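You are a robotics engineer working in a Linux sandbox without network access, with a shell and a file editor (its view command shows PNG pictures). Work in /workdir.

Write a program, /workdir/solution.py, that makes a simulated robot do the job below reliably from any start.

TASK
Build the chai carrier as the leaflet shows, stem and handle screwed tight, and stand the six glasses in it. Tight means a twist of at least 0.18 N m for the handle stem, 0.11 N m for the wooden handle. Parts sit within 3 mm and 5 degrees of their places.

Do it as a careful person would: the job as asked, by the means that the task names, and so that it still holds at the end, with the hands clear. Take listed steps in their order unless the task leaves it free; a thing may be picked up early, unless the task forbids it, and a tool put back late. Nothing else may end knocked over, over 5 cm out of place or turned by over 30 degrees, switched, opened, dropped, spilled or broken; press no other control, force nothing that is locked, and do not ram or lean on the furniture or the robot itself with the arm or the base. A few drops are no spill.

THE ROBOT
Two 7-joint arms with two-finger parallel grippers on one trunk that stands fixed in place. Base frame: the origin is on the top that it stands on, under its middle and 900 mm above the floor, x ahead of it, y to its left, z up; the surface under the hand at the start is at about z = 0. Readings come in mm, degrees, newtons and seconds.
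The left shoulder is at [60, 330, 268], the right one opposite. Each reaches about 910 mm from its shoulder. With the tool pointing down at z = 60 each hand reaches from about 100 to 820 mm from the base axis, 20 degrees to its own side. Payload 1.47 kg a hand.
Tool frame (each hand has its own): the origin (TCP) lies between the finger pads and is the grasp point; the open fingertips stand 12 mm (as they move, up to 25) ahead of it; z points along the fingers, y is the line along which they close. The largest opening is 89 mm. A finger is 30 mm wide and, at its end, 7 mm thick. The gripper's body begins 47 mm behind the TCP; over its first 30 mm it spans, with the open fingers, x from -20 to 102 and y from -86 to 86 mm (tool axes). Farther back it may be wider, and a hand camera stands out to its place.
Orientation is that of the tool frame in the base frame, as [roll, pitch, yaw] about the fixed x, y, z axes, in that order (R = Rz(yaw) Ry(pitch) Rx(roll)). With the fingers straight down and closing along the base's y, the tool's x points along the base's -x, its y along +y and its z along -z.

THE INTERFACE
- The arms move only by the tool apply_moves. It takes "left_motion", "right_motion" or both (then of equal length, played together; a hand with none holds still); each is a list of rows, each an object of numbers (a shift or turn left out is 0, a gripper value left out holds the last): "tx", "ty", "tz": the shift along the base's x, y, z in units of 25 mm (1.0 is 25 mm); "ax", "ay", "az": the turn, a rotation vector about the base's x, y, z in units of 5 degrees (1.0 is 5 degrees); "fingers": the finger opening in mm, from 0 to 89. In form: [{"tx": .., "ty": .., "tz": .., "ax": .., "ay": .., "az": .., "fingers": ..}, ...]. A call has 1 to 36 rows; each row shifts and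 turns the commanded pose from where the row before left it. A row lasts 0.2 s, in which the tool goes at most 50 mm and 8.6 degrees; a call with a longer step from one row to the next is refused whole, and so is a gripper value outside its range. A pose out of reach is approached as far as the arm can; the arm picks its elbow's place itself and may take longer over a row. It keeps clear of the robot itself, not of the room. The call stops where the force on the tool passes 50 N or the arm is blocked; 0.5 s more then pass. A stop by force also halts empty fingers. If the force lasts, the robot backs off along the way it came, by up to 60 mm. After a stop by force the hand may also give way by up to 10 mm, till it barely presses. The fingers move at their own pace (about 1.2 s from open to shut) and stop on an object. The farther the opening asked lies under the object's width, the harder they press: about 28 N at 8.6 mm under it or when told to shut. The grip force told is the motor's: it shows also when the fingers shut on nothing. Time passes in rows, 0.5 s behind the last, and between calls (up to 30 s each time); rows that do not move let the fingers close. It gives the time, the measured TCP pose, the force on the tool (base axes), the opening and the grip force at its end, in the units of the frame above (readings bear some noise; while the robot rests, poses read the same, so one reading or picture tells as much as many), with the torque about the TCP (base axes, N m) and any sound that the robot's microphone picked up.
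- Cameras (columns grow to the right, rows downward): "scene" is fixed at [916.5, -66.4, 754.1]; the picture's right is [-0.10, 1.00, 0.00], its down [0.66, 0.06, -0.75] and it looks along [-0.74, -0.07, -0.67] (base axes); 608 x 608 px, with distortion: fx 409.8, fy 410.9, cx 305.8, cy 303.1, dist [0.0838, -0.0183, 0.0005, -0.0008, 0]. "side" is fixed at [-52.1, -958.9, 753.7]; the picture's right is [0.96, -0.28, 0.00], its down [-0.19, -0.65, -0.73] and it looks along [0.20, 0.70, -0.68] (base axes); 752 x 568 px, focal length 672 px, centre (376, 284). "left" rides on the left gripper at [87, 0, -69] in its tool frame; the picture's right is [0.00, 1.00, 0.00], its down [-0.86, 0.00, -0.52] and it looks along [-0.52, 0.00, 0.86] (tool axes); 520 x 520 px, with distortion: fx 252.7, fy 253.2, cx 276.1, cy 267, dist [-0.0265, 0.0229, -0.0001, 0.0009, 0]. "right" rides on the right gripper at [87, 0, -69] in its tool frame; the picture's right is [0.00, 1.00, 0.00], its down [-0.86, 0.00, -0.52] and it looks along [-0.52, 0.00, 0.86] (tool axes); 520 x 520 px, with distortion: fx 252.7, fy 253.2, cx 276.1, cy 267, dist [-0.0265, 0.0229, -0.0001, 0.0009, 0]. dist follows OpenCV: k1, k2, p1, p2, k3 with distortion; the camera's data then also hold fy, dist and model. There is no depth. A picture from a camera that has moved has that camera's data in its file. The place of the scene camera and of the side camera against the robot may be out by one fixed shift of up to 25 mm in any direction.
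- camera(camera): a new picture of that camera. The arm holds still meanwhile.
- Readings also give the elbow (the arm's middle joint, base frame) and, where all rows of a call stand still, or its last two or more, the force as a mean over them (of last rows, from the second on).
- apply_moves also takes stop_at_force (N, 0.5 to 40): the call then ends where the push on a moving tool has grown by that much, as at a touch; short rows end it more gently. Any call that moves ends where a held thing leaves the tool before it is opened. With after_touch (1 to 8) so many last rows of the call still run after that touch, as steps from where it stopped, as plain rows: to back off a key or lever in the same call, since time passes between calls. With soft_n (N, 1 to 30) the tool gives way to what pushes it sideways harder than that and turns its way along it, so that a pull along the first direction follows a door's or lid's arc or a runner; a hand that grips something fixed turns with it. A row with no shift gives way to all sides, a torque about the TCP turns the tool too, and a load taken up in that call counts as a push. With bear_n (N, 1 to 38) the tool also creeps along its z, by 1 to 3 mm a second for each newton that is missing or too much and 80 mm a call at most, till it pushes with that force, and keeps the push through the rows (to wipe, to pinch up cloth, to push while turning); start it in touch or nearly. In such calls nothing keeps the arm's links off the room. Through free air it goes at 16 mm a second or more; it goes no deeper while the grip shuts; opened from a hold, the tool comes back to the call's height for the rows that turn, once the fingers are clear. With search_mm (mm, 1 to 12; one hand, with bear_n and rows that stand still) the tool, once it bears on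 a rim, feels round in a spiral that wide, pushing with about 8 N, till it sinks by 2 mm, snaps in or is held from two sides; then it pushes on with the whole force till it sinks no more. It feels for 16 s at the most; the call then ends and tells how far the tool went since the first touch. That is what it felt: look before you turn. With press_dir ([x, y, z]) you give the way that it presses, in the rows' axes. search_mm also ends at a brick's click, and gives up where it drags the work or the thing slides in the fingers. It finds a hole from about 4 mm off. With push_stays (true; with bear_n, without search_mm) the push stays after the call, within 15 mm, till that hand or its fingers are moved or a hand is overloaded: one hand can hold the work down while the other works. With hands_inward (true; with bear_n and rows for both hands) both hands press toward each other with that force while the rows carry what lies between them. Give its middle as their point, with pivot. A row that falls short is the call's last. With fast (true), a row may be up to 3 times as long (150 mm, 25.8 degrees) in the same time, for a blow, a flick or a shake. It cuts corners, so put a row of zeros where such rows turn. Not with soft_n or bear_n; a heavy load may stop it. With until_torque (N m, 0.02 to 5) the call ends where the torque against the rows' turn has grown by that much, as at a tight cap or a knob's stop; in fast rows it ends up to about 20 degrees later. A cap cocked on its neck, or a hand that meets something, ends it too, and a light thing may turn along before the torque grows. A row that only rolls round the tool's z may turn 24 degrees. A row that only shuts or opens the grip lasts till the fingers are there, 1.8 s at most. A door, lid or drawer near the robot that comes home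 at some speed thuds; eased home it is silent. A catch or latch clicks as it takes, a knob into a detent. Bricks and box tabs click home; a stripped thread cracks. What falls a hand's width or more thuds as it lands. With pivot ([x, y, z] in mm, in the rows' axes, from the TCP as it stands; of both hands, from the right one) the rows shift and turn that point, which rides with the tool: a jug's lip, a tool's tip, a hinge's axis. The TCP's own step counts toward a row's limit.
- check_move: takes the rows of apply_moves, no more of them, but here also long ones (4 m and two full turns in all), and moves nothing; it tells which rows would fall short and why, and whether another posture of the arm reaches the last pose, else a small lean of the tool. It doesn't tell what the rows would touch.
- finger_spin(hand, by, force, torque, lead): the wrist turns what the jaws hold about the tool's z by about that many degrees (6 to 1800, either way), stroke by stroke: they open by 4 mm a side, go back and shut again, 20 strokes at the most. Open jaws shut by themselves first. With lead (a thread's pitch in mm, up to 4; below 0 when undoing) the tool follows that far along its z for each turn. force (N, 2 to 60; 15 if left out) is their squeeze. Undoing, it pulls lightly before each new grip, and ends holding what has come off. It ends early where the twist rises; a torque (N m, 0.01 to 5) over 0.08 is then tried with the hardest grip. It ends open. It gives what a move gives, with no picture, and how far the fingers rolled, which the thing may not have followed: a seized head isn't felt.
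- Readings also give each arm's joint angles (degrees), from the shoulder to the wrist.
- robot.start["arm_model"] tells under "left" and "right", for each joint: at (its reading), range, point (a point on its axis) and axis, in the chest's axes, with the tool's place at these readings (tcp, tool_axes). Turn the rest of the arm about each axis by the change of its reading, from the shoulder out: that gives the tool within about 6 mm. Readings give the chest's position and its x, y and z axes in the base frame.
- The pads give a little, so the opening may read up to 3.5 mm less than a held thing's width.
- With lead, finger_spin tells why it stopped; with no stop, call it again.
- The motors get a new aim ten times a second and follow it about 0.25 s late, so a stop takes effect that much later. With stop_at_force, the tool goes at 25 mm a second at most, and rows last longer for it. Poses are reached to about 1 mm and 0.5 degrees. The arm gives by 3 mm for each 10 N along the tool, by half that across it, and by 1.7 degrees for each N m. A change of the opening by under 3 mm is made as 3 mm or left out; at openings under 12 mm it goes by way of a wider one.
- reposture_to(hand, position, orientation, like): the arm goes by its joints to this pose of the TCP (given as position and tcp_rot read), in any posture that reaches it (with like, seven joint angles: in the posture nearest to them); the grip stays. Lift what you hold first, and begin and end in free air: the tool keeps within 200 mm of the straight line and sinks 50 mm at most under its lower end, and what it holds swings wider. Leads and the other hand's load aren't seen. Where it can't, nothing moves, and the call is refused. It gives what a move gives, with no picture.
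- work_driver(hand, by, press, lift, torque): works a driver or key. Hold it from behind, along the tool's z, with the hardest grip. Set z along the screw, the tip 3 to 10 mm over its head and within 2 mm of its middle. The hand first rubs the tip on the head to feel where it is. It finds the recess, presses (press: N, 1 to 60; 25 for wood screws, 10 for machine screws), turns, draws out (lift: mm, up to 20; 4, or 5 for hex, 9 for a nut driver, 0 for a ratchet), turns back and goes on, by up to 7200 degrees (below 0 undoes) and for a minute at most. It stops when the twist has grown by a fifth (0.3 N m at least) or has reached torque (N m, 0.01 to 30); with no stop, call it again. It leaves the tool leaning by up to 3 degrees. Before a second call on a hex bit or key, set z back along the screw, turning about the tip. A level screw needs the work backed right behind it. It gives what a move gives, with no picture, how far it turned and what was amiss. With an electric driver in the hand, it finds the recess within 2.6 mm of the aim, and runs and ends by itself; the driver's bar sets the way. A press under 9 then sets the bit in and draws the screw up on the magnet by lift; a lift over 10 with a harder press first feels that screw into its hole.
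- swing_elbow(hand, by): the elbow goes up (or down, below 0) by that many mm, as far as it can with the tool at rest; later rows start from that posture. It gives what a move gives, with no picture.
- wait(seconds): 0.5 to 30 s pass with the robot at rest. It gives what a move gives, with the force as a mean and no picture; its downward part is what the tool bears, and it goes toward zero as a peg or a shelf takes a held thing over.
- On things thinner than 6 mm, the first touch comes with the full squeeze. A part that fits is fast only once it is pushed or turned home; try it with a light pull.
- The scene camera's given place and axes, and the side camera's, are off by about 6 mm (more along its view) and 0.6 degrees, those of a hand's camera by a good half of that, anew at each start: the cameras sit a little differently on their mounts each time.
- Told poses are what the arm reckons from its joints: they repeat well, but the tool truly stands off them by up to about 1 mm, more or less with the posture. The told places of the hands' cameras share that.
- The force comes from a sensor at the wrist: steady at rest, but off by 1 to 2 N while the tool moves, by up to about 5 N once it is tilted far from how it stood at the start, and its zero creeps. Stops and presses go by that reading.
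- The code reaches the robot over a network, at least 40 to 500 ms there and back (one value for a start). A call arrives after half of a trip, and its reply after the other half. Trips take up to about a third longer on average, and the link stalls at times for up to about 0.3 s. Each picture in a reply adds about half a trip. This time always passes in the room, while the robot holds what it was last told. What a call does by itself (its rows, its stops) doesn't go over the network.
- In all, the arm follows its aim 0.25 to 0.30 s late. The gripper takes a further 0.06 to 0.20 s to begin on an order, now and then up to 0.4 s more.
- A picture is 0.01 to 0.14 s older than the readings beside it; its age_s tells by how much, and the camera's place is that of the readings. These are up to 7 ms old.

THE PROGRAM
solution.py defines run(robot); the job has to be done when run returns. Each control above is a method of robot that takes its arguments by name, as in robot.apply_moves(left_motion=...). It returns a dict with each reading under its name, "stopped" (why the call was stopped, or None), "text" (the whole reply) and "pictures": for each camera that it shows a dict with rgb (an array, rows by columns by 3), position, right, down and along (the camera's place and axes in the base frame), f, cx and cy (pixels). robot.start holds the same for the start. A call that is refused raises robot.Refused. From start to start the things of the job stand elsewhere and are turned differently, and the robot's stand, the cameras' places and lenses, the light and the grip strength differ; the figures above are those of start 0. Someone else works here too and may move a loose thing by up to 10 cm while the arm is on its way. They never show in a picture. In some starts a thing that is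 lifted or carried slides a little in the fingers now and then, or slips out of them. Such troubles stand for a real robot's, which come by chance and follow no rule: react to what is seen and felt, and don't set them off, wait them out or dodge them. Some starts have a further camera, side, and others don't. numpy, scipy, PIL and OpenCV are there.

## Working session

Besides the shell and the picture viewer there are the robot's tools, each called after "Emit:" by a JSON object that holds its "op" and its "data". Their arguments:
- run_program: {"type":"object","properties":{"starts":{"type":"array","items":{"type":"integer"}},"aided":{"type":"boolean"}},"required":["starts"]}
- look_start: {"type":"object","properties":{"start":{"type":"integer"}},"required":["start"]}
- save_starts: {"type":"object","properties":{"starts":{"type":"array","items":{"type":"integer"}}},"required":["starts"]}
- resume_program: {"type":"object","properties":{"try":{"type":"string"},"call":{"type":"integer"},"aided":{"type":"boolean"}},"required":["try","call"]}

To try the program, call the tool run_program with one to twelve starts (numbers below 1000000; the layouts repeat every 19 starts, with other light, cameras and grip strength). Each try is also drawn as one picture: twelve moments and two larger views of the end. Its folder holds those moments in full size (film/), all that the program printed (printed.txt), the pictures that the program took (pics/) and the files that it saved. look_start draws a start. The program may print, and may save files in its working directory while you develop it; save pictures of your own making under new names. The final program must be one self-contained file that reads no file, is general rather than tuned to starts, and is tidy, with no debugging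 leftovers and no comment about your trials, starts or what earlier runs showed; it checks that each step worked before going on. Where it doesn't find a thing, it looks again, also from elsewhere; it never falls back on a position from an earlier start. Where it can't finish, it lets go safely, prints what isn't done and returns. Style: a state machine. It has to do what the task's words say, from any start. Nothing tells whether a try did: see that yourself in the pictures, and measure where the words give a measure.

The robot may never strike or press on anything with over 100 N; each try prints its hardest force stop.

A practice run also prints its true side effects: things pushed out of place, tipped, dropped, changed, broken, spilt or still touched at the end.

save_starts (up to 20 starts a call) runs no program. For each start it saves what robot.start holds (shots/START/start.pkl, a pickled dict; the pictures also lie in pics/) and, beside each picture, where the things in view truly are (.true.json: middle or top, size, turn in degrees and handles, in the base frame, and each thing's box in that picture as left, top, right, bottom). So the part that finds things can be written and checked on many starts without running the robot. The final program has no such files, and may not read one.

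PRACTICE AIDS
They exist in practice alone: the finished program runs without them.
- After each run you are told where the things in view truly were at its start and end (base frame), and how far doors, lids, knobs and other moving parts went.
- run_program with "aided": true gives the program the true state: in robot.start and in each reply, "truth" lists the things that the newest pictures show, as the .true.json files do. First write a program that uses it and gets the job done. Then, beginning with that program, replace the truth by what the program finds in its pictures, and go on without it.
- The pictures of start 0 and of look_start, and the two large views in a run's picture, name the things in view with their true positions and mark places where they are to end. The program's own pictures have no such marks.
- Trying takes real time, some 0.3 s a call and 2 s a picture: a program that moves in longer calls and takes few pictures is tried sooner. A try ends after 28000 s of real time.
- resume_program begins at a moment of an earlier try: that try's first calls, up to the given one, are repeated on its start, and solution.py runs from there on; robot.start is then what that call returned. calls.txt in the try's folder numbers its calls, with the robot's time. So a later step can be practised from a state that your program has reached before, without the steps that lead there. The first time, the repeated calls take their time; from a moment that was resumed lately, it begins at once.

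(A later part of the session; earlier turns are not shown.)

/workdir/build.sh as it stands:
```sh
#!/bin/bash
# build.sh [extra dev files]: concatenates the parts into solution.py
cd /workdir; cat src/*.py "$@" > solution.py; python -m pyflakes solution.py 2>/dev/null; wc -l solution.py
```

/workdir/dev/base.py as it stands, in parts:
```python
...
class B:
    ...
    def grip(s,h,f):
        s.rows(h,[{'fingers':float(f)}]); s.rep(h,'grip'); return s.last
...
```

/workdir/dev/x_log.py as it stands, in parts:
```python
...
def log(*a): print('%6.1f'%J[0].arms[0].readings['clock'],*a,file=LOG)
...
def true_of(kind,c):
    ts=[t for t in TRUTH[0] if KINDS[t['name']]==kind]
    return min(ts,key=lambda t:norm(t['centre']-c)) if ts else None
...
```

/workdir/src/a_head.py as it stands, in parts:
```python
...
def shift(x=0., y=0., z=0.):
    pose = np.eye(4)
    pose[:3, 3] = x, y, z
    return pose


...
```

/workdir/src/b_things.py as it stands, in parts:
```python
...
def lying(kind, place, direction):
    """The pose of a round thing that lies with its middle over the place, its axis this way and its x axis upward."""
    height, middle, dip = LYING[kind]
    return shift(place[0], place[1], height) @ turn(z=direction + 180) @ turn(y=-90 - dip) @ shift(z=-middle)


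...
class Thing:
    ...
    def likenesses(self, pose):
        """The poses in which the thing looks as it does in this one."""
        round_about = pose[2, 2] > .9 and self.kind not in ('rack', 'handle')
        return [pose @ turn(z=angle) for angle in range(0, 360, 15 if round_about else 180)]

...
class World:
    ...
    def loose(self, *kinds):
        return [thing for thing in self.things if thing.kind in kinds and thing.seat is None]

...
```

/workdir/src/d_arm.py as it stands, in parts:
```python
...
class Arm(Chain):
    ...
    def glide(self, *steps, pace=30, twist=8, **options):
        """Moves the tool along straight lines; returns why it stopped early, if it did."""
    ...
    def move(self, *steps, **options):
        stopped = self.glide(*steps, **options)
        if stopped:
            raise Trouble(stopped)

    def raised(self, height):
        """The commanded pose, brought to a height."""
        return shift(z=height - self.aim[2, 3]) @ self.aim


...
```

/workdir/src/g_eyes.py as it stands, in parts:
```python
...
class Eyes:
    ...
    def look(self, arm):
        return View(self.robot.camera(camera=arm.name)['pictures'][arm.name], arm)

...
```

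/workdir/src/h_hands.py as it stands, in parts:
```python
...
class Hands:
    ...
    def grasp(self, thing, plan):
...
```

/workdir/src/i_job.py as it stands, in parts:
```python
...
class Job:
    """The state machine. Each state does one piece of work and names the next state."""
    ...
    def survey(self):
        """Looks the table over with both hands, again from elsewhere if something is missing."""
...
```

```bash
cd /workdir; for d in runs/*/; do f=$d/log.txt; [ -f $f ] || f=$d/printed.txt; [ -f $f ] && n=$(grep -c "left the tool" $f) && [ $n -gt 0 ] && { echo "== $d"; grep -B3 -m1 "left the tool" $f | cut -c1-170; grep -A12 -m1 "left the tool" $f | grep -m1 parts | grep -o "[a-z]*\[[^]]*\]_"; }; done 2>/dev/null | head -60; grep -l "left the tool" runs/*/calls.txt | head -20
```

```text
== runs/010_start1/
   pick base [206. -33.  -0.] right w 8.0 F [-0.3  0.   0. ] [ 60.8  -8.8   3.2 156.7   0.5  32.1  -3.4]
pillars 67.1
   pick pillar [ 429.  -180.     6.5] right w 14.1 F [-0.5 -0.1  0.4] [ 22.2   5.2  -0.2 143.5   0.5  31.5 -98.3]
TROUBLE stopped in row 4 (right hand): the held thing left the tool; the commanded pose is now the measured one
== runs/023_start9/
 125.2   picture 16 grasp
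 125.2   follow pillar[ 430. -419.   36.] moved [-0.1 -0.4] true-est [-0.6 -0.6  0. ] yaw 90.0 est -8.6 tilt 0 score 0.75 seen 1.00
 132.4   grasped w 14.1 hold [-0.2  0.  48.7] F [ 0.2 -0.2  0.3] q [-13.7   2.4   0.1 147.3   0.   30.3  99.7]
 135.5   EVENT apply_moves stopped in row 4 (right hand): the held thing left the tool; the commanded pose is now the measured one [] [ 429.7 -419.6  178.9]
stem[ 214. -114.   13.]_
== runs/026_start104/
 118.7   picture 13 grasp
 118.7   follow stem[ 214. -114.   13.] moved [-0.7 -1.2] true-est [-0.4  1.   0.2] yaw -14.0 est -14.5 tilt 91 score 0.62 seen 1.00
 126.3   grasped w 25.0 hold [-67.7   0.   14.7] F [0.2 0.4 0.9] q [ 67.2  22.2   1.2 124.7   1.   33.8  53.2]
 129.7   EVENT apply_moves stopped in row 5 (left hand): the held thing left the tool; the commanded pose is now the measured one [] [ 236.2 -120.   155.8]
stem[ 219. -118.   13.]_
== runs/026_start95/
 668.4   picture 49 grasp
 668.4   follow glass[397. 264.  42.] moved [ 0.5 -0.5] true-est [-0.8 -0.2  0.5] yaw 88.0 est -35.1 tilt 0 score 0.46 seen 1.00
 676.1   grasped w 57.1 hold [-20.3   0.   74. ] F [-0.4  0.2  0.1] q [60.9 41.2 -0.4 88.1 -1.9 35.9  7.1]
 679.7   EVENT apply_moves stopped in row 5 (right hand): the held thing left the tool; the commanded pose is now the measured one ['heard: thud'] [397.6 263.1 235. ]
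glass[438. 189.  24.]_
== runs/026_start98/
 592.8   picture 40 grasp
 592.8   follow glass[108. 137.  42.] moved [ 3.  -0.7] true-est [-1.9 -0.5  0.5] yaw 46.0 est 42.0 tilt 0 score 0.37 seen 1.00
 600.6   grasped w 56.7 hold [19.9  0.  74.2] F [ 0.1 -0.1  0.4] q [ 72.7 -26.6   3.6 167.8   1.2  53.9  -2.8]
 604.1   EVENT apply_moves stopped in row 5 (left hand): the held thing left the tool; the commanded pose is now the measured one [] [110.6 136.8 234.4]
glass[188. 170.  24.]_
```

```bash
cd /workdir; for s in 95 98 104; do t=$(grep -m1 "left the tool" runs/026_start$s/moves.txt | awk '{print $1}'); awk -v t=$t '$1>t-5 && $1<t+1' runs/026_start$s/moves.txt | sed 's/ q \[[^]]*\]//' | cut -c1-200; echo; done; grep -c grasped runs/026_*/log.txt; grep -h SLID runs/026_*/log.txt | wc -l
```

```text
 676.1 apply_moves right 1 {} [397.9 263.8  77.6] w 57.1 F [-0.4  0.2  0.1] T [-0.03, -0.05, 0.0]  
 677.8 apply_moves right 4 {} [397.7 263.2  97.7] w 57.1 F [-0.1 -0.1 -1.4] T [0.01, -0.02, 0.0]  
 679.7 apply_moves right 5 {} [397.6 263.1 235. ] w 47.9 F [-0.1  0.3 -0.3] T [-0.04, -0.01, 0.0] stopped in row 5 (right hand): the held thing left the tool; the comma ['heard: thud']

 600.6 apply_moves left 1 {} [110.7 136.5  77. ] w 56.7 F [ 0.1 -0.1  0.4] T [0.03, 0.02, 0.01]  
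 602.3 apply_moves left 4 {} [110.8 136.2  96.7] w 56.7 F [-0.3 -0.2 -1.4] T [0.03, -0.04, -0.01]  
 604.1 apply_moves left 5 {} [110.6 136.8 234.4] w 47.6 F [-0.1  0.  -0.9] T [0.03, 0.0, 0.0] stopped in row 5 (left hand): the held thing left the tool; the comman 

 124.7 apply_moves left 9 {'stop_at_force': 7} [ 235.6 -120.8   27. ] w 37.8 F [0.  0.  0.4] T [0.01, -0.01, 0.0]  
 126.3 apply_moves left 1 {} [ 235.6 -120.7   27.1] w 25.0 F [0.2 0.4 0.9] T [0.01, 0.13, -0.01]  
 128.0 apply_moves left 4 {} [ 236.4 -121.1   47.1] w 25.0 F [ 0.2 -0.2 -0.8] T [0.02, 0.0, -0.01]  
 129.7 apply_moves left 6 {} [ 236.2 -120.   155.8] w 13.4 F [ 0.   0.  -0.1] T [0.01, -0.01, -0.01] stopped in row 5 (left hand): the held thing left the tool; the comman 

runs/026_start100/log.txt:16
runs/026_start101/log.txt:15
runs/026_start102/log.txt:15
runs/026_start103/log.txt:16
runs/026_start104/log.txt:17
runs/026_start105/log.txt:15
runs/026_start106/log.txt:16
runs/026_start95/log.txt:18
runs/026_start96/log.txt:8
runs/026_start97/log.txt:16
runs/026_start98/log.txt:14
runs/026_start99/log.txt:15
8
```

```bash
cd /workdir; cat > dev/x_fall.py <<'E'
# ---- experiment: where do dropped things end?
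def run(robot):
    j=J[0]=Job(robot); w=j.world; j.survey(); rng=np.random.default_rng(int(abs(j.arms[0].readings['left_position'][0]*977+robot.start['left_position'][1]*131)))
    done=[]
    for kind in 'pillar handle pillar glass glass glass rack'.split():
        try:
            ts=[t for t in w.loose(kind) if t not in done]; rng.shuffle(ts)
            for t in ts:
                plan=j.planner.plan(t,[(0,p) for p in t.likenesses(t.pose)])
                if plan: break
            if not plan: continue
            a=plan.arm; j.hands.grasp(t,plan); done.append(t); h=rng.uniform(25,100)
            a.move(shift(z=20)@a.aim,pace=6); a.move(shift(z=h-20)@a.aim); a.load=None; a.move(a.grip.opening); a.move(a.raised(260)); robot.wait(seconds=2)
            j.eyes.look(a); tt=true_of(kind,t.middle)
            log('FALL',kind,'h %.0f'%h,'from',t.middle,'to',tt and (np.array(tt['centre']),tt['yaw'],tt['tilt']))
            if tt and kind=='glass' and tt['tilt']>60: t.pose=lying(kind,tt['centre'],tt['yaw'])
        except Trouble as e:
            log('failed',kind,e)
            for a in j.arms:
                a.load=None
                if a.aim[2,3]<200: a.glide(min(a.opening+10,89),a.raised(240))
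    try: j.survey()
    except Trouble: pass
    log('END')
E
./build.sh dev/x_log.py dev/x_fall.py
```

```text
1688 solution.py
```

Emit:
{"op": "run_program", "data": {"starts": [0,1,2,3,4,5,12,13,14,15,16,17], "aided": true}}

```text
start 0: the program crashed; ended at 87 s after 52 calls; force stops 0; side effects: none; picture: runs/028_start0/film.png
truly, at the start (base frame, mm): carrier base middle [274.0, -200.0, 39.0], turned -90.0 degrees; glass rack middle [235.0, -527.0, 23.0], turned -101.0 degrees; brass pillar middle [429.0, -380.0, 36.0], turned 90.0 degrees; brass pillar middle [429.0, -420.0, 36.0], turned 90.0 degrees; brass pillar middle [429.0, -460.0, 36.0], turned 90.0 degrees; brass pillar middle [429.0, -500.0, 36.0], turned 90.0 degrees; chai glass middle [25.0, -160.0, 43.0], turned -34.0 degrees; chai glass middle [417.0, -12.0, 43.0], turned 159.0 degrees; chai glass middle [178.0, -12.0, 43.0], turned -57.0 degrees; chai glass middle [397.0, 263.0, 43.0], turned 88.0 degrees; chai glass middle [278.0, 202.0, 43.0], turned 43.0 degrees; chai glass middle [322.0, 101.0, 43.0], turned -10.0 degrees; handle stem middle [420.0, -199.0, 13.0], turned 58.0 degrees; wooden handle middle [429.0, -552.0, 32.0], turned 0.0 degrees; parts board middle [429.0, -470.0, 12.0], turned -90.0 degrees; leaflet middle [591.0, -21.0, 133.0], turned -91.0 degrees
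truly, at the end (base frame, mm): carrier base middle [274.0, -200.0, 39.0], turned -90.0 degrees; glass rack middle [235.0, -527.0, 23.0], turned -101.0 degrees; brass pillar middle [429.0, -380.0, 36.0], turned 90.0 degrees; brass pillar middle [429.0, -420.0, 36.0], turned 90.0 degrees; brass pillar middle [429.0, -460.0, 36.0], turned 110.0 degrees; brass pillar middle [429.0, -500.0, 36.0], turned 90.0 degrees; chai glass middle [25.0, -160.0, 43.0], turned -34.0 degrees; chai glass middle [417.0, -12.0, 43.0], turned 159.0 degrees; chai glass middle [178.0, -12.0, 43.0], turned -57.0 degrees; chai glass middle [397.0, 263.0, 43.0], turned 88.0 degrees; chai glass middle [278.0, 202.0, 43.0], turned 43.0 degrees; chai glass middle [322.0, 101.0, 43.0], turned -10.0 degrees; handle stem middle [420.0, -199.0, 13.0], turned 58.0 degrees; wooden handle middle [429.0, -552.0, 32.0], turned 0.0 degrees; parts board middle [429.0, -470.0, 12.0], turned -90.0 degrees; watering can middle [650.0, -420.0, 105.0], turned 160.0 degrees
truly, parts that move: spray bottle trigger turns from 0 (shut) to 20 (open) degrees: -0 at the start, -0 to -0 on the way, -0 at the end
Traceback (most recent call last):
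  File "solution.py", line 1678, in run
    j.eyes.look(a); tt=true_of(kind,t.middle)
    ~~~~~~~~~~~^^^
  File "solution.py", line 1633, in _look
    tag=[f.name for f in traceback.extract_stack() if f.name in('sweep','circle_base','grasp','carry','inspect','fetch','fit_part','stand_glass')][-1]; tag={'fit_part':'confirm','stand_glass':'confirm'}.get(tag,tag)
        ~~~~~~~~~~~~~~~~~~~~~~~~~~~~~~~~~~~~~~~~~~~~~~~~~~~~~~~~~~~~~~~~~~~~~~~~~~~~~~~~~~~~~~~~~~~~~~~~~~~~~~~~~~~~~~~~~~~~~~~~~~~~~~~~~~~~~~~~~~^^^^
IndexError: list index out of range

start 1: the program crashed; ended at 72 s after 51 calls; force stops 0; side effects: none; picture: runs/028_start1/film.png
truly, at the start (base frame, mm): carrier base middle [206.0, -33.0, 39.0], turned -173.0 degrees; glass rack middle [222.0, -336.0, 23.0], turned -91.0 degrees; brass pillar middle [429.0, -180.0, 36.0], turned 90.0 degrees; brass pillar middle [429.0, -220.0, 36.0], turned 90.0 degrees; brass pillar middle [429.0, -260.0, 36.0], turned 90.0 degrees; brass pillar middle [429.0, -300.0, 36.0], turned 90.0 degrees; chai glass middle [396.0, 75.0, 43.0], turned 90.0 degrees; chai glass middle [301.0, 186.0, 43.0], turned -166.0 degrees; chai glass middle [186.0, 291.0, 43.0], turned 4.0 degrees; chai glass middle [387.0, 257.0, 43.0], turned 81.0 degrees; chai glass middle [375.0, 359.0, 43.0], turned 23.0 degrees; chai glass middle [275.0, 308.0, 43.0], turned 96.0 degrees; handle stem middle [110.0, 147.0, 13.0], turned 11.0 degrees; wooden handle middle [429.0, -352.0, 32.0], turned 0.0 degrees; leaflet middle [586.0, 226.0, 133.0], turned -85.0 degrees; watering can middle [650.0, -220.0, 105.0], turned 160.0 degrees
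truly, at the end (base frame, mm): carrier base middle [206.0, -33.0, 39.0], turned -173.0 degrees; glass rack middle [222.0, -336.0, 23.0], turned -91.0 degrees; brass pillar middle [429.0, -180.0, 36.0], turned 90.0 degrees; brass pillar middle [429.0, -220.0, 36.0], turned 90.0 degrees; brass pillar middle [429.0, -260.0, 36.0], turned 90.0 degrees; brass pillar middle [428.0, -300.0, 36.0], turned 94.0 degrees; chai glass middle [396.0, 75.0, 43.0], turned 90.0 degrees; chai glass middle [301.0, 186.0, 43.0], turned -166.0 degrees; chai glass middle [186.0, 291.0, 43.0], turned 4.0 degrees; chai glass middle [387.0, 257.0, 43.0], turned 81.0 degrees; chai glass middle [375.0, 359.0, 43.0], turned 23.0 degrees; chai glass middle [275.0, 308.0, 43.0], turned 96.0 degrees; handle stem middle [110.0, 147.0, 13.0], turned 11.0 degrees; wooden handle middle [429.0, -352.0, 32.0], turned 0.0 degrees; parts board middle [429.0, -270.0, 12.0], turned -90.0 degrees; watering can middle [650.0, -220.0, 105.0], turned 160.0 degrees
Traceback (most recent call last):
  File "solution.py", line 1678, in run
    j.eyes.look(a); tt=true_of(kind,t.middle)
    ~~~~~~~~~~~^^^
  File "solution.py", line 1633, in _look
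    tag=[f.name for f in traceback.extract_stack() if f.name in('sweep','circle_base','grasp','carry','inspect','fetch','fit_part','stand_glass')][-1]; tag={'fit_part':'confirm','stand_glass':'confirm'}.get(tag,tag)
        ~~~~~~~~~~~~~~~~~~~~~~~~~~~~~~~~~~~~~~~~~~~~~~~~~~~~~~~~~~~~~~~~~~~~~~~~~~~~~~~~~~~~~~~~~~~~~~~~~~~~~~~~~~~~~~~~~~~~~~~~~~~~~~~~~~~~~~~~~~^^^^
IndexError: list index out of range

start 2: the program crashed; ended at 98 s after 55 calls; force stops 0; side effects: none; picture: runs/028_start2/film.png
truly, at the start (base frame, mm): carrier base middle [224.0, -250.0, 39.0], turned -90.0 degrees; glass rack middle [133.0, -550.0, 23.0], turned -99.0 degrees; brass pillar middle [379.0, -430.0, 36.0], turned 90.0 degrees; brass pillar middle [379.0, -470.0, 36.0], turned 90.0 degrees; brass pillar middle [379.0, -510.0, 36.0], turned 90.0 degrees; brass pillar middle [379.0, -550.0, 36.0], turned 90.0 degrees; chai glass middle [362.0, -279.0, 43.0], turned 113.0 degrees; chai glass middle [288.0, -67.0, 43.0], turned -70.0 degrees; chai glass middle [48.0, -233.0, 43.0], turned 19.0 degrees; chai glass middle [359.0, 25.0, 43.0], turned 133.0 degrees; chai glass middle [366.0, 123.0, 43.0], turned -93.0 degrees; chai glass middle [215.0, 155.0, 43.0], turned 175.0 degrees; handle stem middle [149.0, 40.0, 13.0], turned -113.0 degrees; wooden handle middle [379.0, -602.0, 32.0], turned 0.0 degrees; leaflet middle [540.0, -106.0, 133.0], turned -82.0 degrees; watering can middle [600.0, -470.0, 105.0], turned 160.0 degrees
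truly, at the end (base frame, mm): carrier base middle [224.0, -250.0, 39.0], turned -90.0 degrees; glass rack middle [133.0, -550.0, 23.0], turned -99.0 degrees; brass pillar middle [379.0, -430.0, 36.0], turned 90.0 degrees; brass pillar middle [379.0, -470.0, 36.0], turned 90.0 degrees; brass pillar middle [379.0, -510.0, 36.0], turned 90.0 degrees; brass pillar middle [379.0, -549.0, 36.0], turned 101.0 degrees; chai glass middle [362.0, -279.0, 43.0], turned 113.0 degrees; chai glass middle [288.0, -67.0, 43.0], turned -70.0 degrees; chai glass middle [48.0, -233.0, 43.0], turned 19.0 degrees; chai glass middle [359.0, 25.0, 43.0], turned 133.0 degrees; chai glass middle [366.0, 123.0, 43.0], turned -93.0 degrees; chai glass middle [215.0, 155.0, 43.0], turned 175.0 degrees; handle stem middle [149.0, 40.0, 13.0], turned -113.0 degrees; wooden handle middle [379.0, -602.0, 32.0], turned 0.0 degrees; parts board middle [379.0, -520.0, 12.0], turned -90.0 degrees; watering can middle [600.0, -470.0, 105.0], turned 160.0 degrees
truly, parts that move: spray bottle trigger turns from 0 (shut) to 20 (open) degrees: -0 at the start, -0 to -0 on the way, -0 at the end
Traceback (most recent call last):
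  File "solution.py", line 1678, in run
    j.eyes.look(a); tt=true_of(kind,t.middle)
    ~~~~~~~~~~~^^^
  File "solution.py", line 1633, in _look
    tag=[f.name for f in traceback.extract_stack() if f.name in('sweep','circle_base','grasp','carry','inspect','fetch','fit_part','stand_glass')][-1]; tag={'fit_part':'confirm','stand_glass':'confirm'}.get(tag,tag)
        ~~~~~~~~~~~~~~~~~~~~~~~~~~~~~~~~~~~~~~~~~~~~~~~~~~~~~~~~~~~~~~~~~~~~~~~~~~~~~~~~~~~~~~~~~~~~~~~~~~~~~~~~~~~~~~~~~~~~~~~~~~~~~~~~~~~~~~~~~~^^^^
IndexError: list index out of range

start 3: the program crashed; ended at 83 s after 54 calls; force stops 0; side effects: none; picture: runs/028_start3/film.png
truly, at the start (base frame, mm): carrier base middle [274.0, 0.0, 39.0], turned -90.0 degrees; glass rack middle [257.0, -343.0, 23.0], turned -103.0 degrees; brass pillar middle [429.0, -180.0, 36.0], turned 90.0 degrees; brass pillar middle [429.0, -220.0, 36.0], turned 90.0 degrees; brass pillar middle [429.0, -260.0, 36.0], turned 90.0 degrees; brass pillar middle [429.0, -300.0, 36.0], turned 90.0 degrees; chai glass middle [109.0, 136.0, 43.0], turned 46.0 degrees; chai glass middle [359.0, 395.0, 43.0], turned 49.0 degrees; chai glass middle [93.0, 28.0, 43.0], turned 76.0 degrees; chai glass middle [375.0, 275.0, 43.0], turned 59.0 degrees; chai glass middle [413.0, 126.0, 43.0], turned -18.0 degrees; chai glass middle [231.0, 224.0, 43.0], turned 129.0 degrees; handle stem middle [115.0, -67.0, 13.0], turned -134.0 degrees; wooden handle middle [429.0, -352.0, 32.0], turned 0.0 degrees; leaflet middle [596.0, 152.0, 133.0], turned -85.0 degrees; parts board middle [429.0, -270.0, 12.0], turned -90.0 degrees
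truly, at the end (base frame, mm): carrier base middle [274.0, 0.0, 39.0], turned -90.0 degrees; glass rack middle [257.0, -343.0, 23.0], turned -103.0 degrees; brass pillar middle [429.0, -180.0, 36.0], turned 90.0 degrees; brass pillar middle [429.0, -220.0, 36.0], turned 90.0 degrees; brass pillar middle [429.0, -260.0, 36.0], turned 90.0 degrees; brass pillar middle [429.0, -300.0, 36.0], turned 79.0 degrees; chai glass middle [109.0, 136.0, 43.0], turned 46.0 degrees; chai glass middle [359.0, 395.0, 43.0], turned 49.0 degrees; chai glass middle [93.0, 28.0, 43.0], turned 76.0 degrees; chai glass middle [375.0, 275.0, 43.0], turned 59.0 degrees; chai glass middle [413.0, 126.0, 43.0], turned -18.0 degrees; chai glass middle [231.0, 224.0, 43.0], turned 129.0 degrees; handle stem middle [115.0, -67.0, 13.0], turned -134.0 degrees; wooden handle middle [429.0, -352.0, 32.0], turned 0.0 degrees; parts board middle [429.0, -270.0, 12.0], turned -90.0 degrees; watering can middle [650.0, -220.0, 105.0], turned 160.0 degrees
truly, parts that move: spray bottle trigger turns from 0 (shut) to 20 (open) degrees: -0 at the start, -0 to -0 on the way, -0 at the end
Traceback (most recent call last):
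  File "solution.py", line 1678, in run
    j.eyes.look(a); tt=true_of(kind,t.middle)
    ~~~~~~~~~~~^^^
  File "solution.py", line 1633, in _look
    tag=[f.name for f in traceback.extract_stack() if f.name in('sweep','circle_base','grasp','carry','inspect','fetch','fit_part','stand_glass')][-1]; tag={'fit_part':'confirm','stand_glass':'confirm'}.get(tag,tag)
        ~~~~~~~~~~~~~~~~~~~~~~~~~~~~~~~~~~~~~~~~~~~~~~~~~~~~~~~~~~~~~~~~~~~~~~~~~~~~~~~~~~~~~~~~~~~~~~~~~~~~~~~~~~~~~~~~~~~~~~~~~~~~~~~~~~~~~~~~~~^^^^
IndexError: list index out of range

start 4: the program crashed; ended at 81 s after 54 calls; force stops 0; side effects: none; picture: runs/028_start4/film.png
truly, at the start (base frame, mm): carrier base middle [200.0, -84.0, 39.0], turned 89.0 degrees; glass rack middle [246.0, -407.0, 23.0], turned -92.0 degrees; brass pillar middle [429.0, -280.0, 36.0], turned 90.0 degrees; brass pillar middle [429.0, -320.0, 36.0], turned 90.0 degrees; brass pillar middle [429.0, -360.0, 36.0], turned 90.0 degrees; brass pillar middle [429.0, -400.0, 36.0], turned 90.0 degrees; chai glass middle [150.0, 235.0, 43.0], turned -39.0 degrees; chai glass middle [194.0, 102.0, 43.0], turned 174.0 degrees; chai glass middle [289.0, 99.0, 43.0], turned -74.0 degrees; chai glass middle [408.0, -1.0, 43.0], turned 105.0 degrees; chai glass middle [422.0, 258.0, 43.0], turned 98.0 degrees; chai glass middle [248.0, 209.0, 43.0], turned 36.0 degrees; handle stem middle [393.0, -100.0, 13.0], turned 68.0 degrees; wooden handle middle [429.0, -452.0, 32.0], turned 0.0 degrees; leaflet middle [604.0, 50.0, 133.0], turned -89.0 degrees; parts board middle [429.0, -370.0, 12.0], turned -90.0 degrees
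truly, at the end (base frame, mm): carrier base middle [200.0, -84.0, 39.0], turned 89.0 degrees; glass rack middle [246.0, -407.0, 23.0], turned -92.0 degrees; brass pillar middle [428.0, -279.0, 36.0], turned 101.0 degrees; brass pillar middle [429.0, -320.0, 36.0], turned 90.0 degrees; brass pillar middle [429.0, -360.0, 36.0], turned 90.0 degrees; brass pillar middle [429.0, -400.0, 36.0], turned 90.0 degrees; chai glass middle [150.0, 235.0, 43.0], turned -39.0 degrees; chai glass middle [194.0, 102.0, 43.0], turned 174.0 degrees; chai glass middle [289.0, 99.0, 43.0], turned -74.0 degrees; chai glass middle [408.0, -1.0, 43.0], turned 105.0 degrees; chai glass middle [422.0, 258.0, 43.0], turned 98.0 degrees; chai glass middle [248.0, 209.0, 43.0], turned 36.0 degrees; handle stem middle [393.0, -100.0, 13.0], turned 68.0 degrees; wooden handle middle [429.0, -452.0, 32.0], turned 0.0 degrees; parts board middle [429.0, -370.0, 12.0], turned -90.0 degrees; watering can middle [650.0, -320.0, 105.0], turned 160.0 degrees
truly, parts that move: spray bottle trigger turns from 0 (shut) to 20 (open) degrees: -0 at the start, -0 to -0 on the way, -0 at the end
Traceback (most recent call last):
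  File "solution.py", line 1678, in run
    j.eyes.look(a); tt=true_of(kind,t.middle)
    ~~~~~~~~~~~^^^
  File "solution.py", line 1633, in _look
    tag=[f.name for f in traceback.extract_stack() if f.name in('sweep','circle_base','grasp','carry','inspect','fetch','fit_part','stand_glass')][-1]; tag={'fit_part':'confirm','stand_glass':'confirm'}.get(tag,tag)
        ~~~~~~~~~~~~~~~~~~~~~~~~~~~~~~~~~~~~~~~~~~~~~~~~~~~~~~~~~~~~~~~~~~~~~~~~~~~~~~~~~~~~~~~~~~~~~~~~~~~~~~~~~~~~~~~~~~~~~~~~~~~~~~~~~~~~~~~~~~^^^^
IndexError: list index out of range

start 5: the program crashed; ended at 83 s after 54 calls; force stops 0; side effects: none; picture: runs/028_start5/film.png
truly, at the start (base frame, mm): carrier base middle [220.0, -56.0, 39.0], turned -7.0 degrees; glass rack middle [243.0, -347.0, 23.0], turned -69.0 degrees; brass pillar middle [429.0, -180.0, 36.0], turned 90.0 degrees; brass pillar middle [429.0, -220.0, 36.0], turned 90.0 degrees; brass pillar middle [429.0, -260.0, 36.0], turned 90.0 degrees; brass pillar middle [429.0, -300.0, 36.0], turned 90.0 degrees; chai glass middle [190.0, 123.0, 43.0], turned -155.0 degrees; chai glass middle [235.0, 437.0, 43.0], turned 175.0 degrees; chai glass middle [83.0, 170.0, 43.0], turned 114.0 degrees; chai glass middle [356.0, 220.0, 43.0], turned -152.0 degrees; chai glass middle [395.0, 304.0, 43.0], turned 179.0 degrees; chai glass middle [288.0, 317.0, 43.0], turned 150.0 degrees; handle stem middle [242.0, 226.0, 13.0], turned -167.0 degrees; wooden handle middle [429.0, -352.0, 32.0], turned 0.0 degrees; watering can middle [650.0, -220.0, 105.0], turned 160.0 degrees; parts board middle [429.0, -270.0, 12.0], turned -90.0 degrees
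truly, at the end (base frame, mm): carrier base middle [220.0, -56.0, 39.0], turned -7.0 degrees; glass rack middle [243.0, -347.0, 23.0], turned -69.0 degrees; brass pillar middle [429.0, -180.0, 36.0], turned 90.0 degrees; brass pillar middle [429.0, -220.0, 36.0], turned 90.0 degrees; brass pillar middle [429.0, -260.0, 36.0], turned 107.0 degrees; brass pillar middle [429.0, -300.0, 36.0], turned 90.0 degrees; chai glass middle [190.0, 123.0, 43.0], turned -155.0 degrees; chai glass middle [235.0, 437.0, 43.0], turned 175.0 degrees; chai glass middle [83.0, 170.0, 43.0], turned 114.0 degrees; chai glass middle [356.0, 220.0, 43.0], turned -152.0 degrees; chai glass middle [395.0, 304.0, 43.0], turned 179.0 degrees; chai glass middle [288.0, 317.0, 43.0], turned 150.0 degrees; handle stem middle [242.0, 226.0, 13.0], turned -167.0 degrees; wooden handle middle [429.0, -352.0, 32.0], turned 0.0 degrees; parts board middle [429.0, -270.0, 12.0], turned -90.0 degrees; watering can middle [650.0, -220.0, 105.0], turned 160.0 degrees
truly, parts that move: spray bottle trigger turns from 0 (shut) to 20 (open) degrees: -0 at the start, -0 to -0 on the way, -0 at the end
Traceback (most recent call last):
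  File "solution.py", line 1678, in run
    j.eyes.look(a); tt=true_of(kind,t.middle)
    ~~~~~~~~~~~^^^
  File "solution.py", line 1633, in _look
    tag=[f.name for f in traceback.extract_stack() if f.name in('sweep','circle_base','grasp','carry','inspect','fetch','fit_part','stand_glass')][-1]; tag={'fit_part':'confirm','stand_glass':'confirm'}.get(tag,tag)
        ~~~~~~~~~~~~~~~~~~~~~~~~~~~~~~~~~~~~~~~~~~~~~~~~~~~~~~~~~~~~~~~~~~~~~~~~~~~~~~~~~~~~~~~~~~~~~~~~~~~~~~~~~~~~~~~~~~~~~~~~~~~~~~~~~~~~~~~~~~^^^^
IndexError: list index out of range

start 12: the program crashed; ended at 81 s after 52 calls; force stops 0; side effects: none; picture: runs/028_start12/film.png
truly, at the start (base frame, mm): carrier base middle [274.0, -200.0, 39.0], turned -90.0 degrees; glass rack middle [267.0, -524.0, 23.0], turned -79.0 degrees; brass pillar middle [429.0, -380.0, 36.0], turned 90.0 degrees; brass pillar middle [429.0, -420.0, 36.0], turned 90.0 degrees; brass pillar middle [429.0, -460.0, 36.0], turned 90.0 degrees; brass pillar middle [429.0, -500.0, 36.0], turned 90.0 degrees; chai glass middle [313.0, 267.0, 43.0], turned -5.0 degrees; chai glass middle [80.0, -85.0, 43.0], turned -47.0 degrees; chai glass middle [224.0, 102.0, 43.0], turned -76.0 degrees; chai glass middle [422.0, -269.0, 43.0], turned 34.0 degrees; chai glass middle [355.0, 33.0, 43.0], turned -130.0 degrees; chai glass middle [141.0, 61.0, 43.0], turned -80.0 degrees; handle stem middle [148.0, -223.0, 13.0], turned -125.0 degrees; wooden handle middle [429.0, -552.0, 32.0], turned 0.0 degrees; leaflet middle [592.0, -51.0, 133.0], turned -89.0 degrees; parts board middle [429.0, -470.0, 12.0], turned -90.0 degrees
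truly, at the end (base frame, mm): carrier base middle [274.0, -200.0, 39.0], turned -90.0 degrees; glass rack middle [267.0, -524.0, 23.0], turned -79.0 degrees; brass pillar middle [429.0, -380.0, 36.0], turned 90.0 degrees; brass pillar middle [428.0, -419.0, 36.0], turned 86.0 degrees; brass pillar middle [429.0, -460.0, 36.0], turned 90.0 degrees; brass pillar middle [429.0, -500.0, 36.0], turned 90.0 degrees; chai glass middle [313.0, 267.0, 43.0], turned -5.0 degrees; chai glass middle [80.0, -85.0, 43.0], turned -47.0 degrees; chai glass middle [224.0, 102.0, 43.0], turned -76.0 degrees; chai glass middle [422.0, -269.0, 43.0], turned 34.0 degrees; chai glass middle [355.0, 33.0, 43.0], turned -130.0 degrees; chai glass middle [141.0, 61.0, 43.0], turned -80.0 degrees; handle stem middle [148.0, -223.0, 13.0], turned -125.0 degrees; wooden handle middle [429.0, -552.0, 32.0], turned 0.0 degrees; parts board middle [429.0, -470.0, 12.0], turned -90.0 degrees; watering can middle [650.0, -420.0, 105.0], turned 160.0 degrees
truly, parts that move: spray bottle trigger turns from 0 (shut) to 20 (open) degrees: -0 at the start, -0 to -0 on the way, -0 at the end
Traceback (most recent call last):
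  File "solution.py", line 1678, in run
    j.eyes.look(a); tt=true_of(kind,t.middle)
    ~~~~~~~~~~~^^^
  File "solution.py", line 1633, in _look
    tag=[f.name for f in traceback.extract_stack() if f.name in('sweep','circle_base','grasp','carry','inspect','fetch','fit_part','stand_glass')][-1]; tag={'fit_part':'confirm','stand_glass':'confirm'}.get(tag,tag)
        ~~~~~~~~~~~~~~~~~~~~~~~~~~~~~~~~~~~~~~~~~~~~~~~~~~~~~~~~~~~~~~~~~~~~~~~~~~~~~~~~~~~~~~~~~~~~~~~~~~~~~~~~~~~~~~~~~~~~~~~~~~~~~~~~~~~~~~~~~~^^^^
IndexError: list index out of range

start 13: the program crashed; ended at 80 s after 54 calls; force stops 0; side effects: none; picture: runs/028_start13/film.png
truly, at the start (base frame, mm): carrier base middle [198.0, -91.0, 39.0], turned -65.0 degrees; glass rack middle [263.0, -414.0, 23.0], turned -97.0 degrees; brass pillar middle [429.0, -280.0, 36.0], turned 90.0 degrees; brass pillar middle [429.0, -320.0, 36.0], turned 90.0 degrees; brass pillar middle [429.0, -360.0, 36.0], turned 90.0 degrees; brass pillar middle [429.0, -400.0, 36.0], turned 90.0 degrees; chai glass middle [389.0, -177.0, 43.0], turned 142.0 degrees; chai glass middle [314.0, 132.0, 43.0], turned -155.0 degrees; chai glass middle [411.0, 124.0, 43.0], turned -156.0 degrees; chai glass middle [341.0, 226.0, 43.0], turned -139.0 degrees; chai glass middle [96.0, 208.0, 43.0], turned 163.0 degrees; chai glass middle [195.0, 206.0, 43.0], turned 127.0 degrees; handle stem middle [394.0, -51.0, 13.0], turned 120.0 degrees; wooden handle middle [429.0, -452.0, 32.0], turned 0.0 degrees; leaflet middle [610.0, 55.0, 133.0], turned -91.0 degrees; parts board middle [429.0, -370.0, 12.0], turned -90.0 degrees
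truly, at the end (base frame, mm): carrier base middle [198.0, -91.0, 39.0], turned -65.0 degrees; glass rack middle [263.0, -414.0, 23.0], turned -97.0 degrees; brass pillar middle [429.0, -280.0, 36.0], turned 90.0 degrees; brass pillar middle [428.0, -319.0, 36.0], turned 120.0 degrees; brass pillar middle [429.0, -360.0, 36.0], turned 90.0 degrees; brass pillar middle [429.0, -400.0, 36.0], turned 90.0 degrees; chai glass middle [389.0, -177.0, 43.0], turned 142.0 degrees; chai glass middle [314.0, 132.0, 43.0], turned -155.0 degrees; chai glass middle [411.0, 124.0, 43.0], turned -156.0 degrees; chai glass middle [341.0, 226.0, 43.0], turned -139.0 degrees; chai glass middle [96.0, 208.0, 43.0], turned 163.0 degrees; chai glass middle [195.0, 206.0, 43.0], turned 127.0 degrees; handle stem middle [394.0, -51.0, 13.0], turned 120.0 degrees; wooden handle middle [429.0, -452.0, 32.0], turned 0.0 degrees; parts board middle [429.0, -370.0, 12.0], turned -90.0 degrees; watering can middle [650.0, -320.0, 105.0], turned 160.0 degrees
truly, parts that move: spray bottle trigger turns from 0 (shut) to 20 (open) degrees: -0 at the start, -0 to -0 on the way, -0 at the end
Traceback (most recent call last):
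  File "solution.py", line 1678, in run
    j.eyes.look(a); tt=true_of(kind,t.middle)
    ~~~~~~~~~~~^^^
  File "solution.py", line 1633, in _look
    tag=[f.name for f in traceback.extract_stack() if f.name in('sweep','circle_base','grasp','carry','inspect','fetch','fit_part','stand_glass')][-1]; tag={'fit_part':'confirm','stand_glass':'confirm'}.get(tag,tag)
        ~~~~~~~~~~~~~~~~~~~~~~~~~~~~~~~~~~~~~~~~~~~~~~~~~~~~~~~~~~~~~~~~~~~~~~~~~~~~~~~~~~~~~~~~~~~~~~~~~~~~~~~~~~~~~~~~~~~~~~~~~~~~~~~~~~~~~~~~~~^^^^
IndexError: list index out of range

start 14: the program crashed; ended at 99 s after 52 calls; force stops 0; side effects: none; picture: runs/028_start14/film.png
truly, at the start (base frame, mm): carrier base middle [276.0, -99.0, 39.0], turned -92.0 degrees; glass rack middle [262.0, -394.0, 23.0], turned -98.0 degrees; brass pillar middle [429.0, -280.0, 36.0], turned 90.0 degrees; brass pillar middle [429.0, -320.0, 36.0], turned 90.0 degrees; brass pillar middle [429.0, -360.0, 36.0], turned 90.0 degrees; brass pillar middle [429.0, -400.0, 36.0], turned 90.0 degrees; chai glass middle [333.0, 246.0, 43.0], turned 14.0 degrees; chai glass middle [193.0, 105.0, 43.0], turned 94.0 degrees; chai glass middle [406.0, 115.0, 43.0], turned -90.0 degrees; chai glass middle [420.0, -127.0, 43.0], turned 14.0 degrees; chai glass middle [422.0, 255.0, 43.0], turned 99.0 degrees; chai glass middle [109.0, 84.0, 43.0], turned -90.0 degrees; handle stem middle [113.0, -85.0, 13.0], turned -94.0 degrees; wooden handle middle [429.0, -452.0, 32.0], turned 0.0 degrees; leaflet middle [593.0, 65.0, 133.0], turned -87.0 degrees; spray bottle trigger middle [767.0, 6.0, 225.0], turned to -0.0 degrees (shut 0.0, open 20.0)
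truly, at the end (base frame, mm): carrier base middle [276.0, -99.0, 39.0], turned -92.0 degrees; glass rack middle [262.0, -394.0, 23.0], turned -98.0 degrees; brass pillar middle [428.0, -280.0, 36.0], turned 90.0 degrees; brass pillar middle [428.0, -320.0, 36.0], turned 90.0 degrees; brass pillar middle [428.0, -360.0, 36.0], turned 93.0 degrees; brass pillar middle [428.0, -400.0, 36.0], turned 90.0 degrees; chai glass middle [333.0, 246.0, 43.0], turned 14.0 degrees; chai glass middle [193.0, 105.0, 43.0], turned 94.0 degrees; chai glass middle [406.0, 115.0, 43.0], turned -90.0 degrees; chai glass middle [420.0, -127.0, 43.0], turned 14.0 degrees; chai glass middle [422.0, 255.0, 43.0], turned 99.0 degrees; chai glass middle [109.0, 84.0, 43.0], turned -90.0 degrees; handle stem middle [113.0, -85.0, 13.0], turned -94.0 degrees; wooden handle middle [428.0, -452.0, 32.0], turned 0.0 degrees; parts board middle [428.0, -370.0, 12.0], turned -90.0 degrees; watering can middle [650.0, -320.0, 105.0], turned 160.0 degrees
truly, parts that move: spray bottle trigger turns from 0 (shut) to 20 (open) degrees: -0 at the start, -0 to -0 on the way, -0 at the end
Traceback (most recent call last):
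  File "solution.py", line 1678, in run
    j.eyes.look(a); tt=true_of(kind,t.middle)
    ~~~~~~~~~~~^^^
  File "solution.py", line 1633, in _look
    tag=[f.name for f in traceback.extract_stack() if f.name in('sweep','circle_base','grasp','carry','inspect','fetch','fit_part','stand_glass')][-1]; tag={'fit_part':'confirm','stand_glass':'confirm'}.get(tag,tag)
        ~~~~~~~~~~~~~~~~~~~~~~~~~~~~~~~~~~~~~~~~~~~~~~~~~~~~~~~~~~~~~~~~~~~~~~~~~~~~~~~~~~~~~~~~~~~~~~~~~~~~~~~~~~~~~~~~~~~~~~~~~~~~~~~~~~~~~~~~~~^^^^
IndexError: list index out of range

start 15: the program crashed; ended at 85 s after 53 calls; force stops 0; side effects: none; picture: runs/028_start15/film.png
truly, at the start (base frame, mm): carrier base middle [255.0, -114.0, 39.0], turned -83.0 degrees; glass rack middle [211.0, -417.0, 23.0], turned -94.0 degrees; brass pillar middle [429.0, -280.0, 36.0], turned 90.0 degrees; brass pillar middle [429.0, -320.0, 36.0], turned 90.0 degrees; brass pillar middle [429.0, -360.0, 36.0], turned 90.0 degrees; brass pillar middle [429.0, -400.0, 36.0], turned 90.0 degrees; chai glass middle [261.0, 97.0, 43.0], turned 105.0 degrees; chai glass middle [314.0, 233.0, 43.0], turned 57.0 degrees; chai glass middle [272.0, 357.0, 43.0], turned 153.0 degrees; chai glass middle [77.0, 141.0, 43.0], turned -77.0 degrees; chai glass middle [417.0, -54.0, 43.0], turned -53.0 degrees; chai glass middle [373.0, 82.0, 43.0], turned 102.0 degrees; handle stem middle [401.0, 313.0, 13.0], turned 80.0 degrees; wooden handle middle [429.0, -452.0, 32.0], turned 0.0 degrees; leaflet middle [604.0, 36.0, 133.0], turned -94.0 degrees; watering can middle [650.0, -320.0, 105.0], turned 160.0 degrees
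truly, at the end (base frame, mm): carrier base middle [255.0, -114.0, 39.0], turned -83.0 degrees; glass rack middle [211.0, -417.0, 23.0], turned -94.0 degrees; brass pillar middle [429.0, -280.0, 36.0], turned 90.0 degrees; brass pillar middle [429.0, -320.0, 36.0], turned 114.0 degrees; brass pillar middle [429.0, -360.0, 36.0], turned 90.0 degrees; brass pillar middle [429.0, -400.0, 36.0], turned 90.0 degrees; chai glass middle [261.0, 97.0, 43.0], turned 105.0 degrees; chai glass middle [314.0, 233.0, 43.0], turned 57.0 degrees; chai glass middle [272.0, 357.0, 43.0], turned 153.0 degrees; chai glass middle [77.0, 141.0, 43.0], turned -77.0 degrees; chai glass middle [417.0, -54.0, 43.0], turned -53.0 degrees; chai glass middle [373.0, 82.0, 43.0], turned 102.0 degrees; handle stem middle [401.0, 313.0, 13.0], turned 80.0 degrees; wooden handle middle [429.0, -452.0, 32.0], turned 0.0 degrees; parts board middle [429.0, -370.0, 12.0], turned -90.0 degrees; watering can middle [650.0, -320.0, 105.0], turned 160.0 degrees
Traceback (most recent call last):
  File "solution.py", line 1678, in run
    j.eyes.look(a); tt=true_of(kind,t.middle)
    ~~~~~~~~~~~^^^
  File "solution.py", line 1633, in _look
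    tag=[f.name for f in traceback.extract_stack() if f.name in('sweep','circle_base','grasp','carry','inspect','fetch','fit_part','stand_glass')][-1]; tag={'fit_part':'confirm','stand_glass':'confirm'}.get(tag,tag)
        ~~~~~~~~~~~~~~~~~~~~~~~~~~~~~~~~~~~~~~~~~~~~~~~~~~~~~~~~~~~~~~~~~~~~~~~~~~~~~~~~~~~~~~~~~~~~~~~~~~~~~~~~~~~~~~~~~~~~~~~~~~~~~~~~~~~~~~~~~~^^^^
IndexError: list index out of range

start 16: the program crashed; ended at 93 s after 53 calls; force stops 0; side effects: none; picture: runs/028_start16/film.png
truly, at the start (base frame, mm): carrier base middle [274.0, -100.0, 39.0], turned -90.0 degrees; glass rack middle [245.0, -421.0, 23.0], turned -80.0 degrees; brass pillar middle [429.0, -280.0, 36.0], turned 90.0 degrees; brass pillar middle [429.0, -320.0, 36.0], turned 90.0 degrees; brass pillar middle [429.0, -360.0, 36.0], turned 90.0 degrees; brass pillar middle [429.0, -400.0, 36.0], turned 90.0 degrees; chai glass middle [207.0, 93.0, 43.0], turned -107.0 degrees; chai glass middle [98.0, -146.0, 43.0], turned 59.0 degrees; chai glass middle [421.0, -86.0, 43.0], turned 4.0 degrees; chai glass middle [371.0, 301.0, 43.0], turned -25.0 degrees; chai glass middle [358.0, 111.0, 43.0], turned 93.0 degrees; chai glass middle [122.0, 210.0, 43.0], turned -116.0 degrees; handle stem middle [293.0, 173.0, 13.0], turned -98.0 degrees; wooden handle middle [429.0, -452.0, 32.0], turned 0.0 degrees; leaflet middle [590.0, 34.0, 133.0], turned -83.0 degrees; watering can middle [650.0, -320.0, 105.0], turned 160.0 degrees
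truly, at the end (base frame, mm): carrier base middle [274.0, -100.0, 39.0], turned -90.0 degrees; glass rack middle [245.0, -421.0, 23.0], turned -80.0 degrees; brass pillar middle [429.0, -280.0, 36.0], turned 90.0 degrees; brass pillar middle [429.0, -320.0, 36.0], turned 70.0 degrees; brass pillar middle [429.0, -360.0, 36.0], turned 90.0 degrees; brass pillar middle [429.0, -400.0, 36.0], turned 90.0 degrees; chai glass middle [207.0, 93.0, 43.0], turned -107.0 degrees; chai glass middle [98.0, -146.0, 43.0], turned 59.0 degrees; chai glass middle [421.0, -86.0, 43.0], turned 4.0 degrees; chai glass middle [371.0, 301.0, 43.0], turned -25.0 degrees; chai glass middle [358.0, 111.0, 43.0], turned 93.0 degrees; chai glass middle [122.0, 210.0, 43.0], turned -116.0 degrees; handle stem middle [293.0, 173.0, 13.0], turned -98.0 degrees; wooden handle middle [429.0, -452.0, 32.0], turned 0.0 degrees; parts board middle [429.0, -370.0, 12.0], turned -90.0 degrees; watering can middle [650.0, -320.0, 105.0], turned 160.0 degrees
truly, parts that move: spray bottle trigger turns from 0 (shut) to 20 (open) degrees: -0 at the start, -0 to -0 on the way, -0 at the end
Traceback (most recent call last):
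  File "solution.py", line 1678, in run
    j.eyes.look(a); tt=true_of(kind,t.middle)
    ~~~~~~~~~~~^^^
  File "solution.py", line 1633, in _look
    tag=[f.name for f in traceback.extract_stack() if f.name in('sweep','circle_base','grasp','carry','inspect','fetch','fit_part','stand_glass')][-1]; tag={'fit_part':'confirm','stand_glass':'confirm'}.get(tag,tag)
        ~~~~~~~~~~~~~~~~~~~~~~~~~~~~~~~~~~~~~~~~~~~~~~~~~~~~~~~~~~~~~~~~~~~~~~~~~~~~~~~~~~~~~~~~~~~~~~~~~~~~~~~~~~~~~~~~~~~~~~~~~~~~~~~~~~~~~~~~~~^^^^
IndexError: list index out of range

start 17: the program crashed; ended at 99 s after 54 calls; force stops 0; side effects: none; picture: runs/028_start17/film.png
truly, at the start (base frame, mm): carrier base middle [254.0, -256.0, 39.0], turned -88.0 degrees; glass rack middle [144.0, -587.0, 23.0], turned -60.0 degrees; brass pillar middle [377.0, -437.0, 36.0], turned 89.0 degrees; brass pillar middle [377.0, -477.0, 36.0], turned 89.0 degrees; brass pillar middle [376.0, -517.0, 36.0], turned 89.0 degrees; brass pillar middle [376.0, -557.0, 36.0], turned 89.0 degrees; chai glass middle [92.0, -198.0, 43.0], turned -150.0 degrees; chai glass middle [258.0, -64.0, 43.0], turned 12.0 degrees; chai glass middle [273.0, 43.0, 43.0], turned 103.0 degrees; chai glass middle [354.0, -52.0, 43.0], turned 140.0 degrees; chai glass middle [338.0, 133.0, 43.0], turned 34.0 degrees; chai glass middle [133.0, 27.0, 43.0], turned 140.0 degrees; handle stem middle [125.0, -84.0, 13.0], turned 52.0 degrees; wooden handle middle [375.0, -609.0, 32.0], turned -1.0 degrees; leaflet middle [529.0, -69.0, 133.0], turned -90.0 degrees; plate rest middle [144.0, -587.0, 10.0], turned -60.0 degrees
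truly, at the end (base frame, mm): carrier base middle [254.0, -256.0, 39.0], turned -88.0 degrees; glass rack middle [144.0, -587.0, 23.0], turned -60.0 degrees; brass pillar middle [377.0, -437.0, 36.0], turned 89.0 degrees; brass pillar middle [377.0, -477.0, 36.0], turned 89.0 degrees; brass pillar middle [376.0, -517.0, 36.0], turned 89.0 degrees; brass pillar middle [376.0, -557.0, 36.0], turned 61.0 degrees; chai glass middle [92.0, -198.0, 43.0], turned -150.0 degrees; chai glass middle [258.0, -64.0, 43.0], turned 12.0 degrees; chai glass middle [273.0, 43.0, 43.0], turned 103.0 degrees; chai glass middle [354.0, -52.0, 43.0], turned 140.0 degrees; chai glass middle [338.0, 133.0, 43.0], turned 34.0 degrees; chai glass middle [133.0, 27.0, 43.0], turned 140.0 degrees; handle stem middle [125.0, -84.0, 13.0], turned 52.0 degrees; wooden handle middle [375.0, -609.0, 32.0], turned -1.0 degrees; parts board middle [376.0, -527.0, 12.0], turned -91.0 degrees; watering can middle [600.0, -470.0, 105.0], turned 160.0 degrees
Traceback (most recent call last):
  File "solution.py", line 1678, in run
    j.eyes.look(a); tt=true_of(kind,t.middle)
    ~~~~~~~~~~~^^^
  File "solution.py", line 1633, in _look
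    tag=[f.name for f in traceback.extract_stack() if f.name in('sweep','circle_base','grasp','carry','inspect','fetch','fit_part','stand_glass')][-1]; tag={'fit_part':'confirm','stand_glass':'confirm'}.get(tag,tag)
        ~~~~~~~~~~~~~~~~~~~~~~~~~~~~~~~~~~~~~~~~~~~~~~~~~~~~~~~~~~~~~~~~~~~~~~~~~~~~~~~~~~~~~~~~~~~~~~~~~~~~~~~~~~~~~~~~~~~~~~~~~~~~~~~~~~~~~~~~~~^^^^
IndexError: list index out of range
```

```bash
cd /workdir; sed -i "s/tag=\[f.name for f in traceback.extract_stack() if f.name in('sweep'/tag=[f.name for f in traceback.extract_stack() if f.name in('run','roll_out','sweep'/" dev/x_log.py; sed -i "s/'pillar handle pillar glass glass glass rack'/'handle glass glass glass glass rack'/" dev/x_fall.py; ./build.sh dev/x_log.py dev/x_fall.py; grep -h "grasped" runs/028_start*/log.txt | wc -l
```

```text
1688 solution.py
12
```

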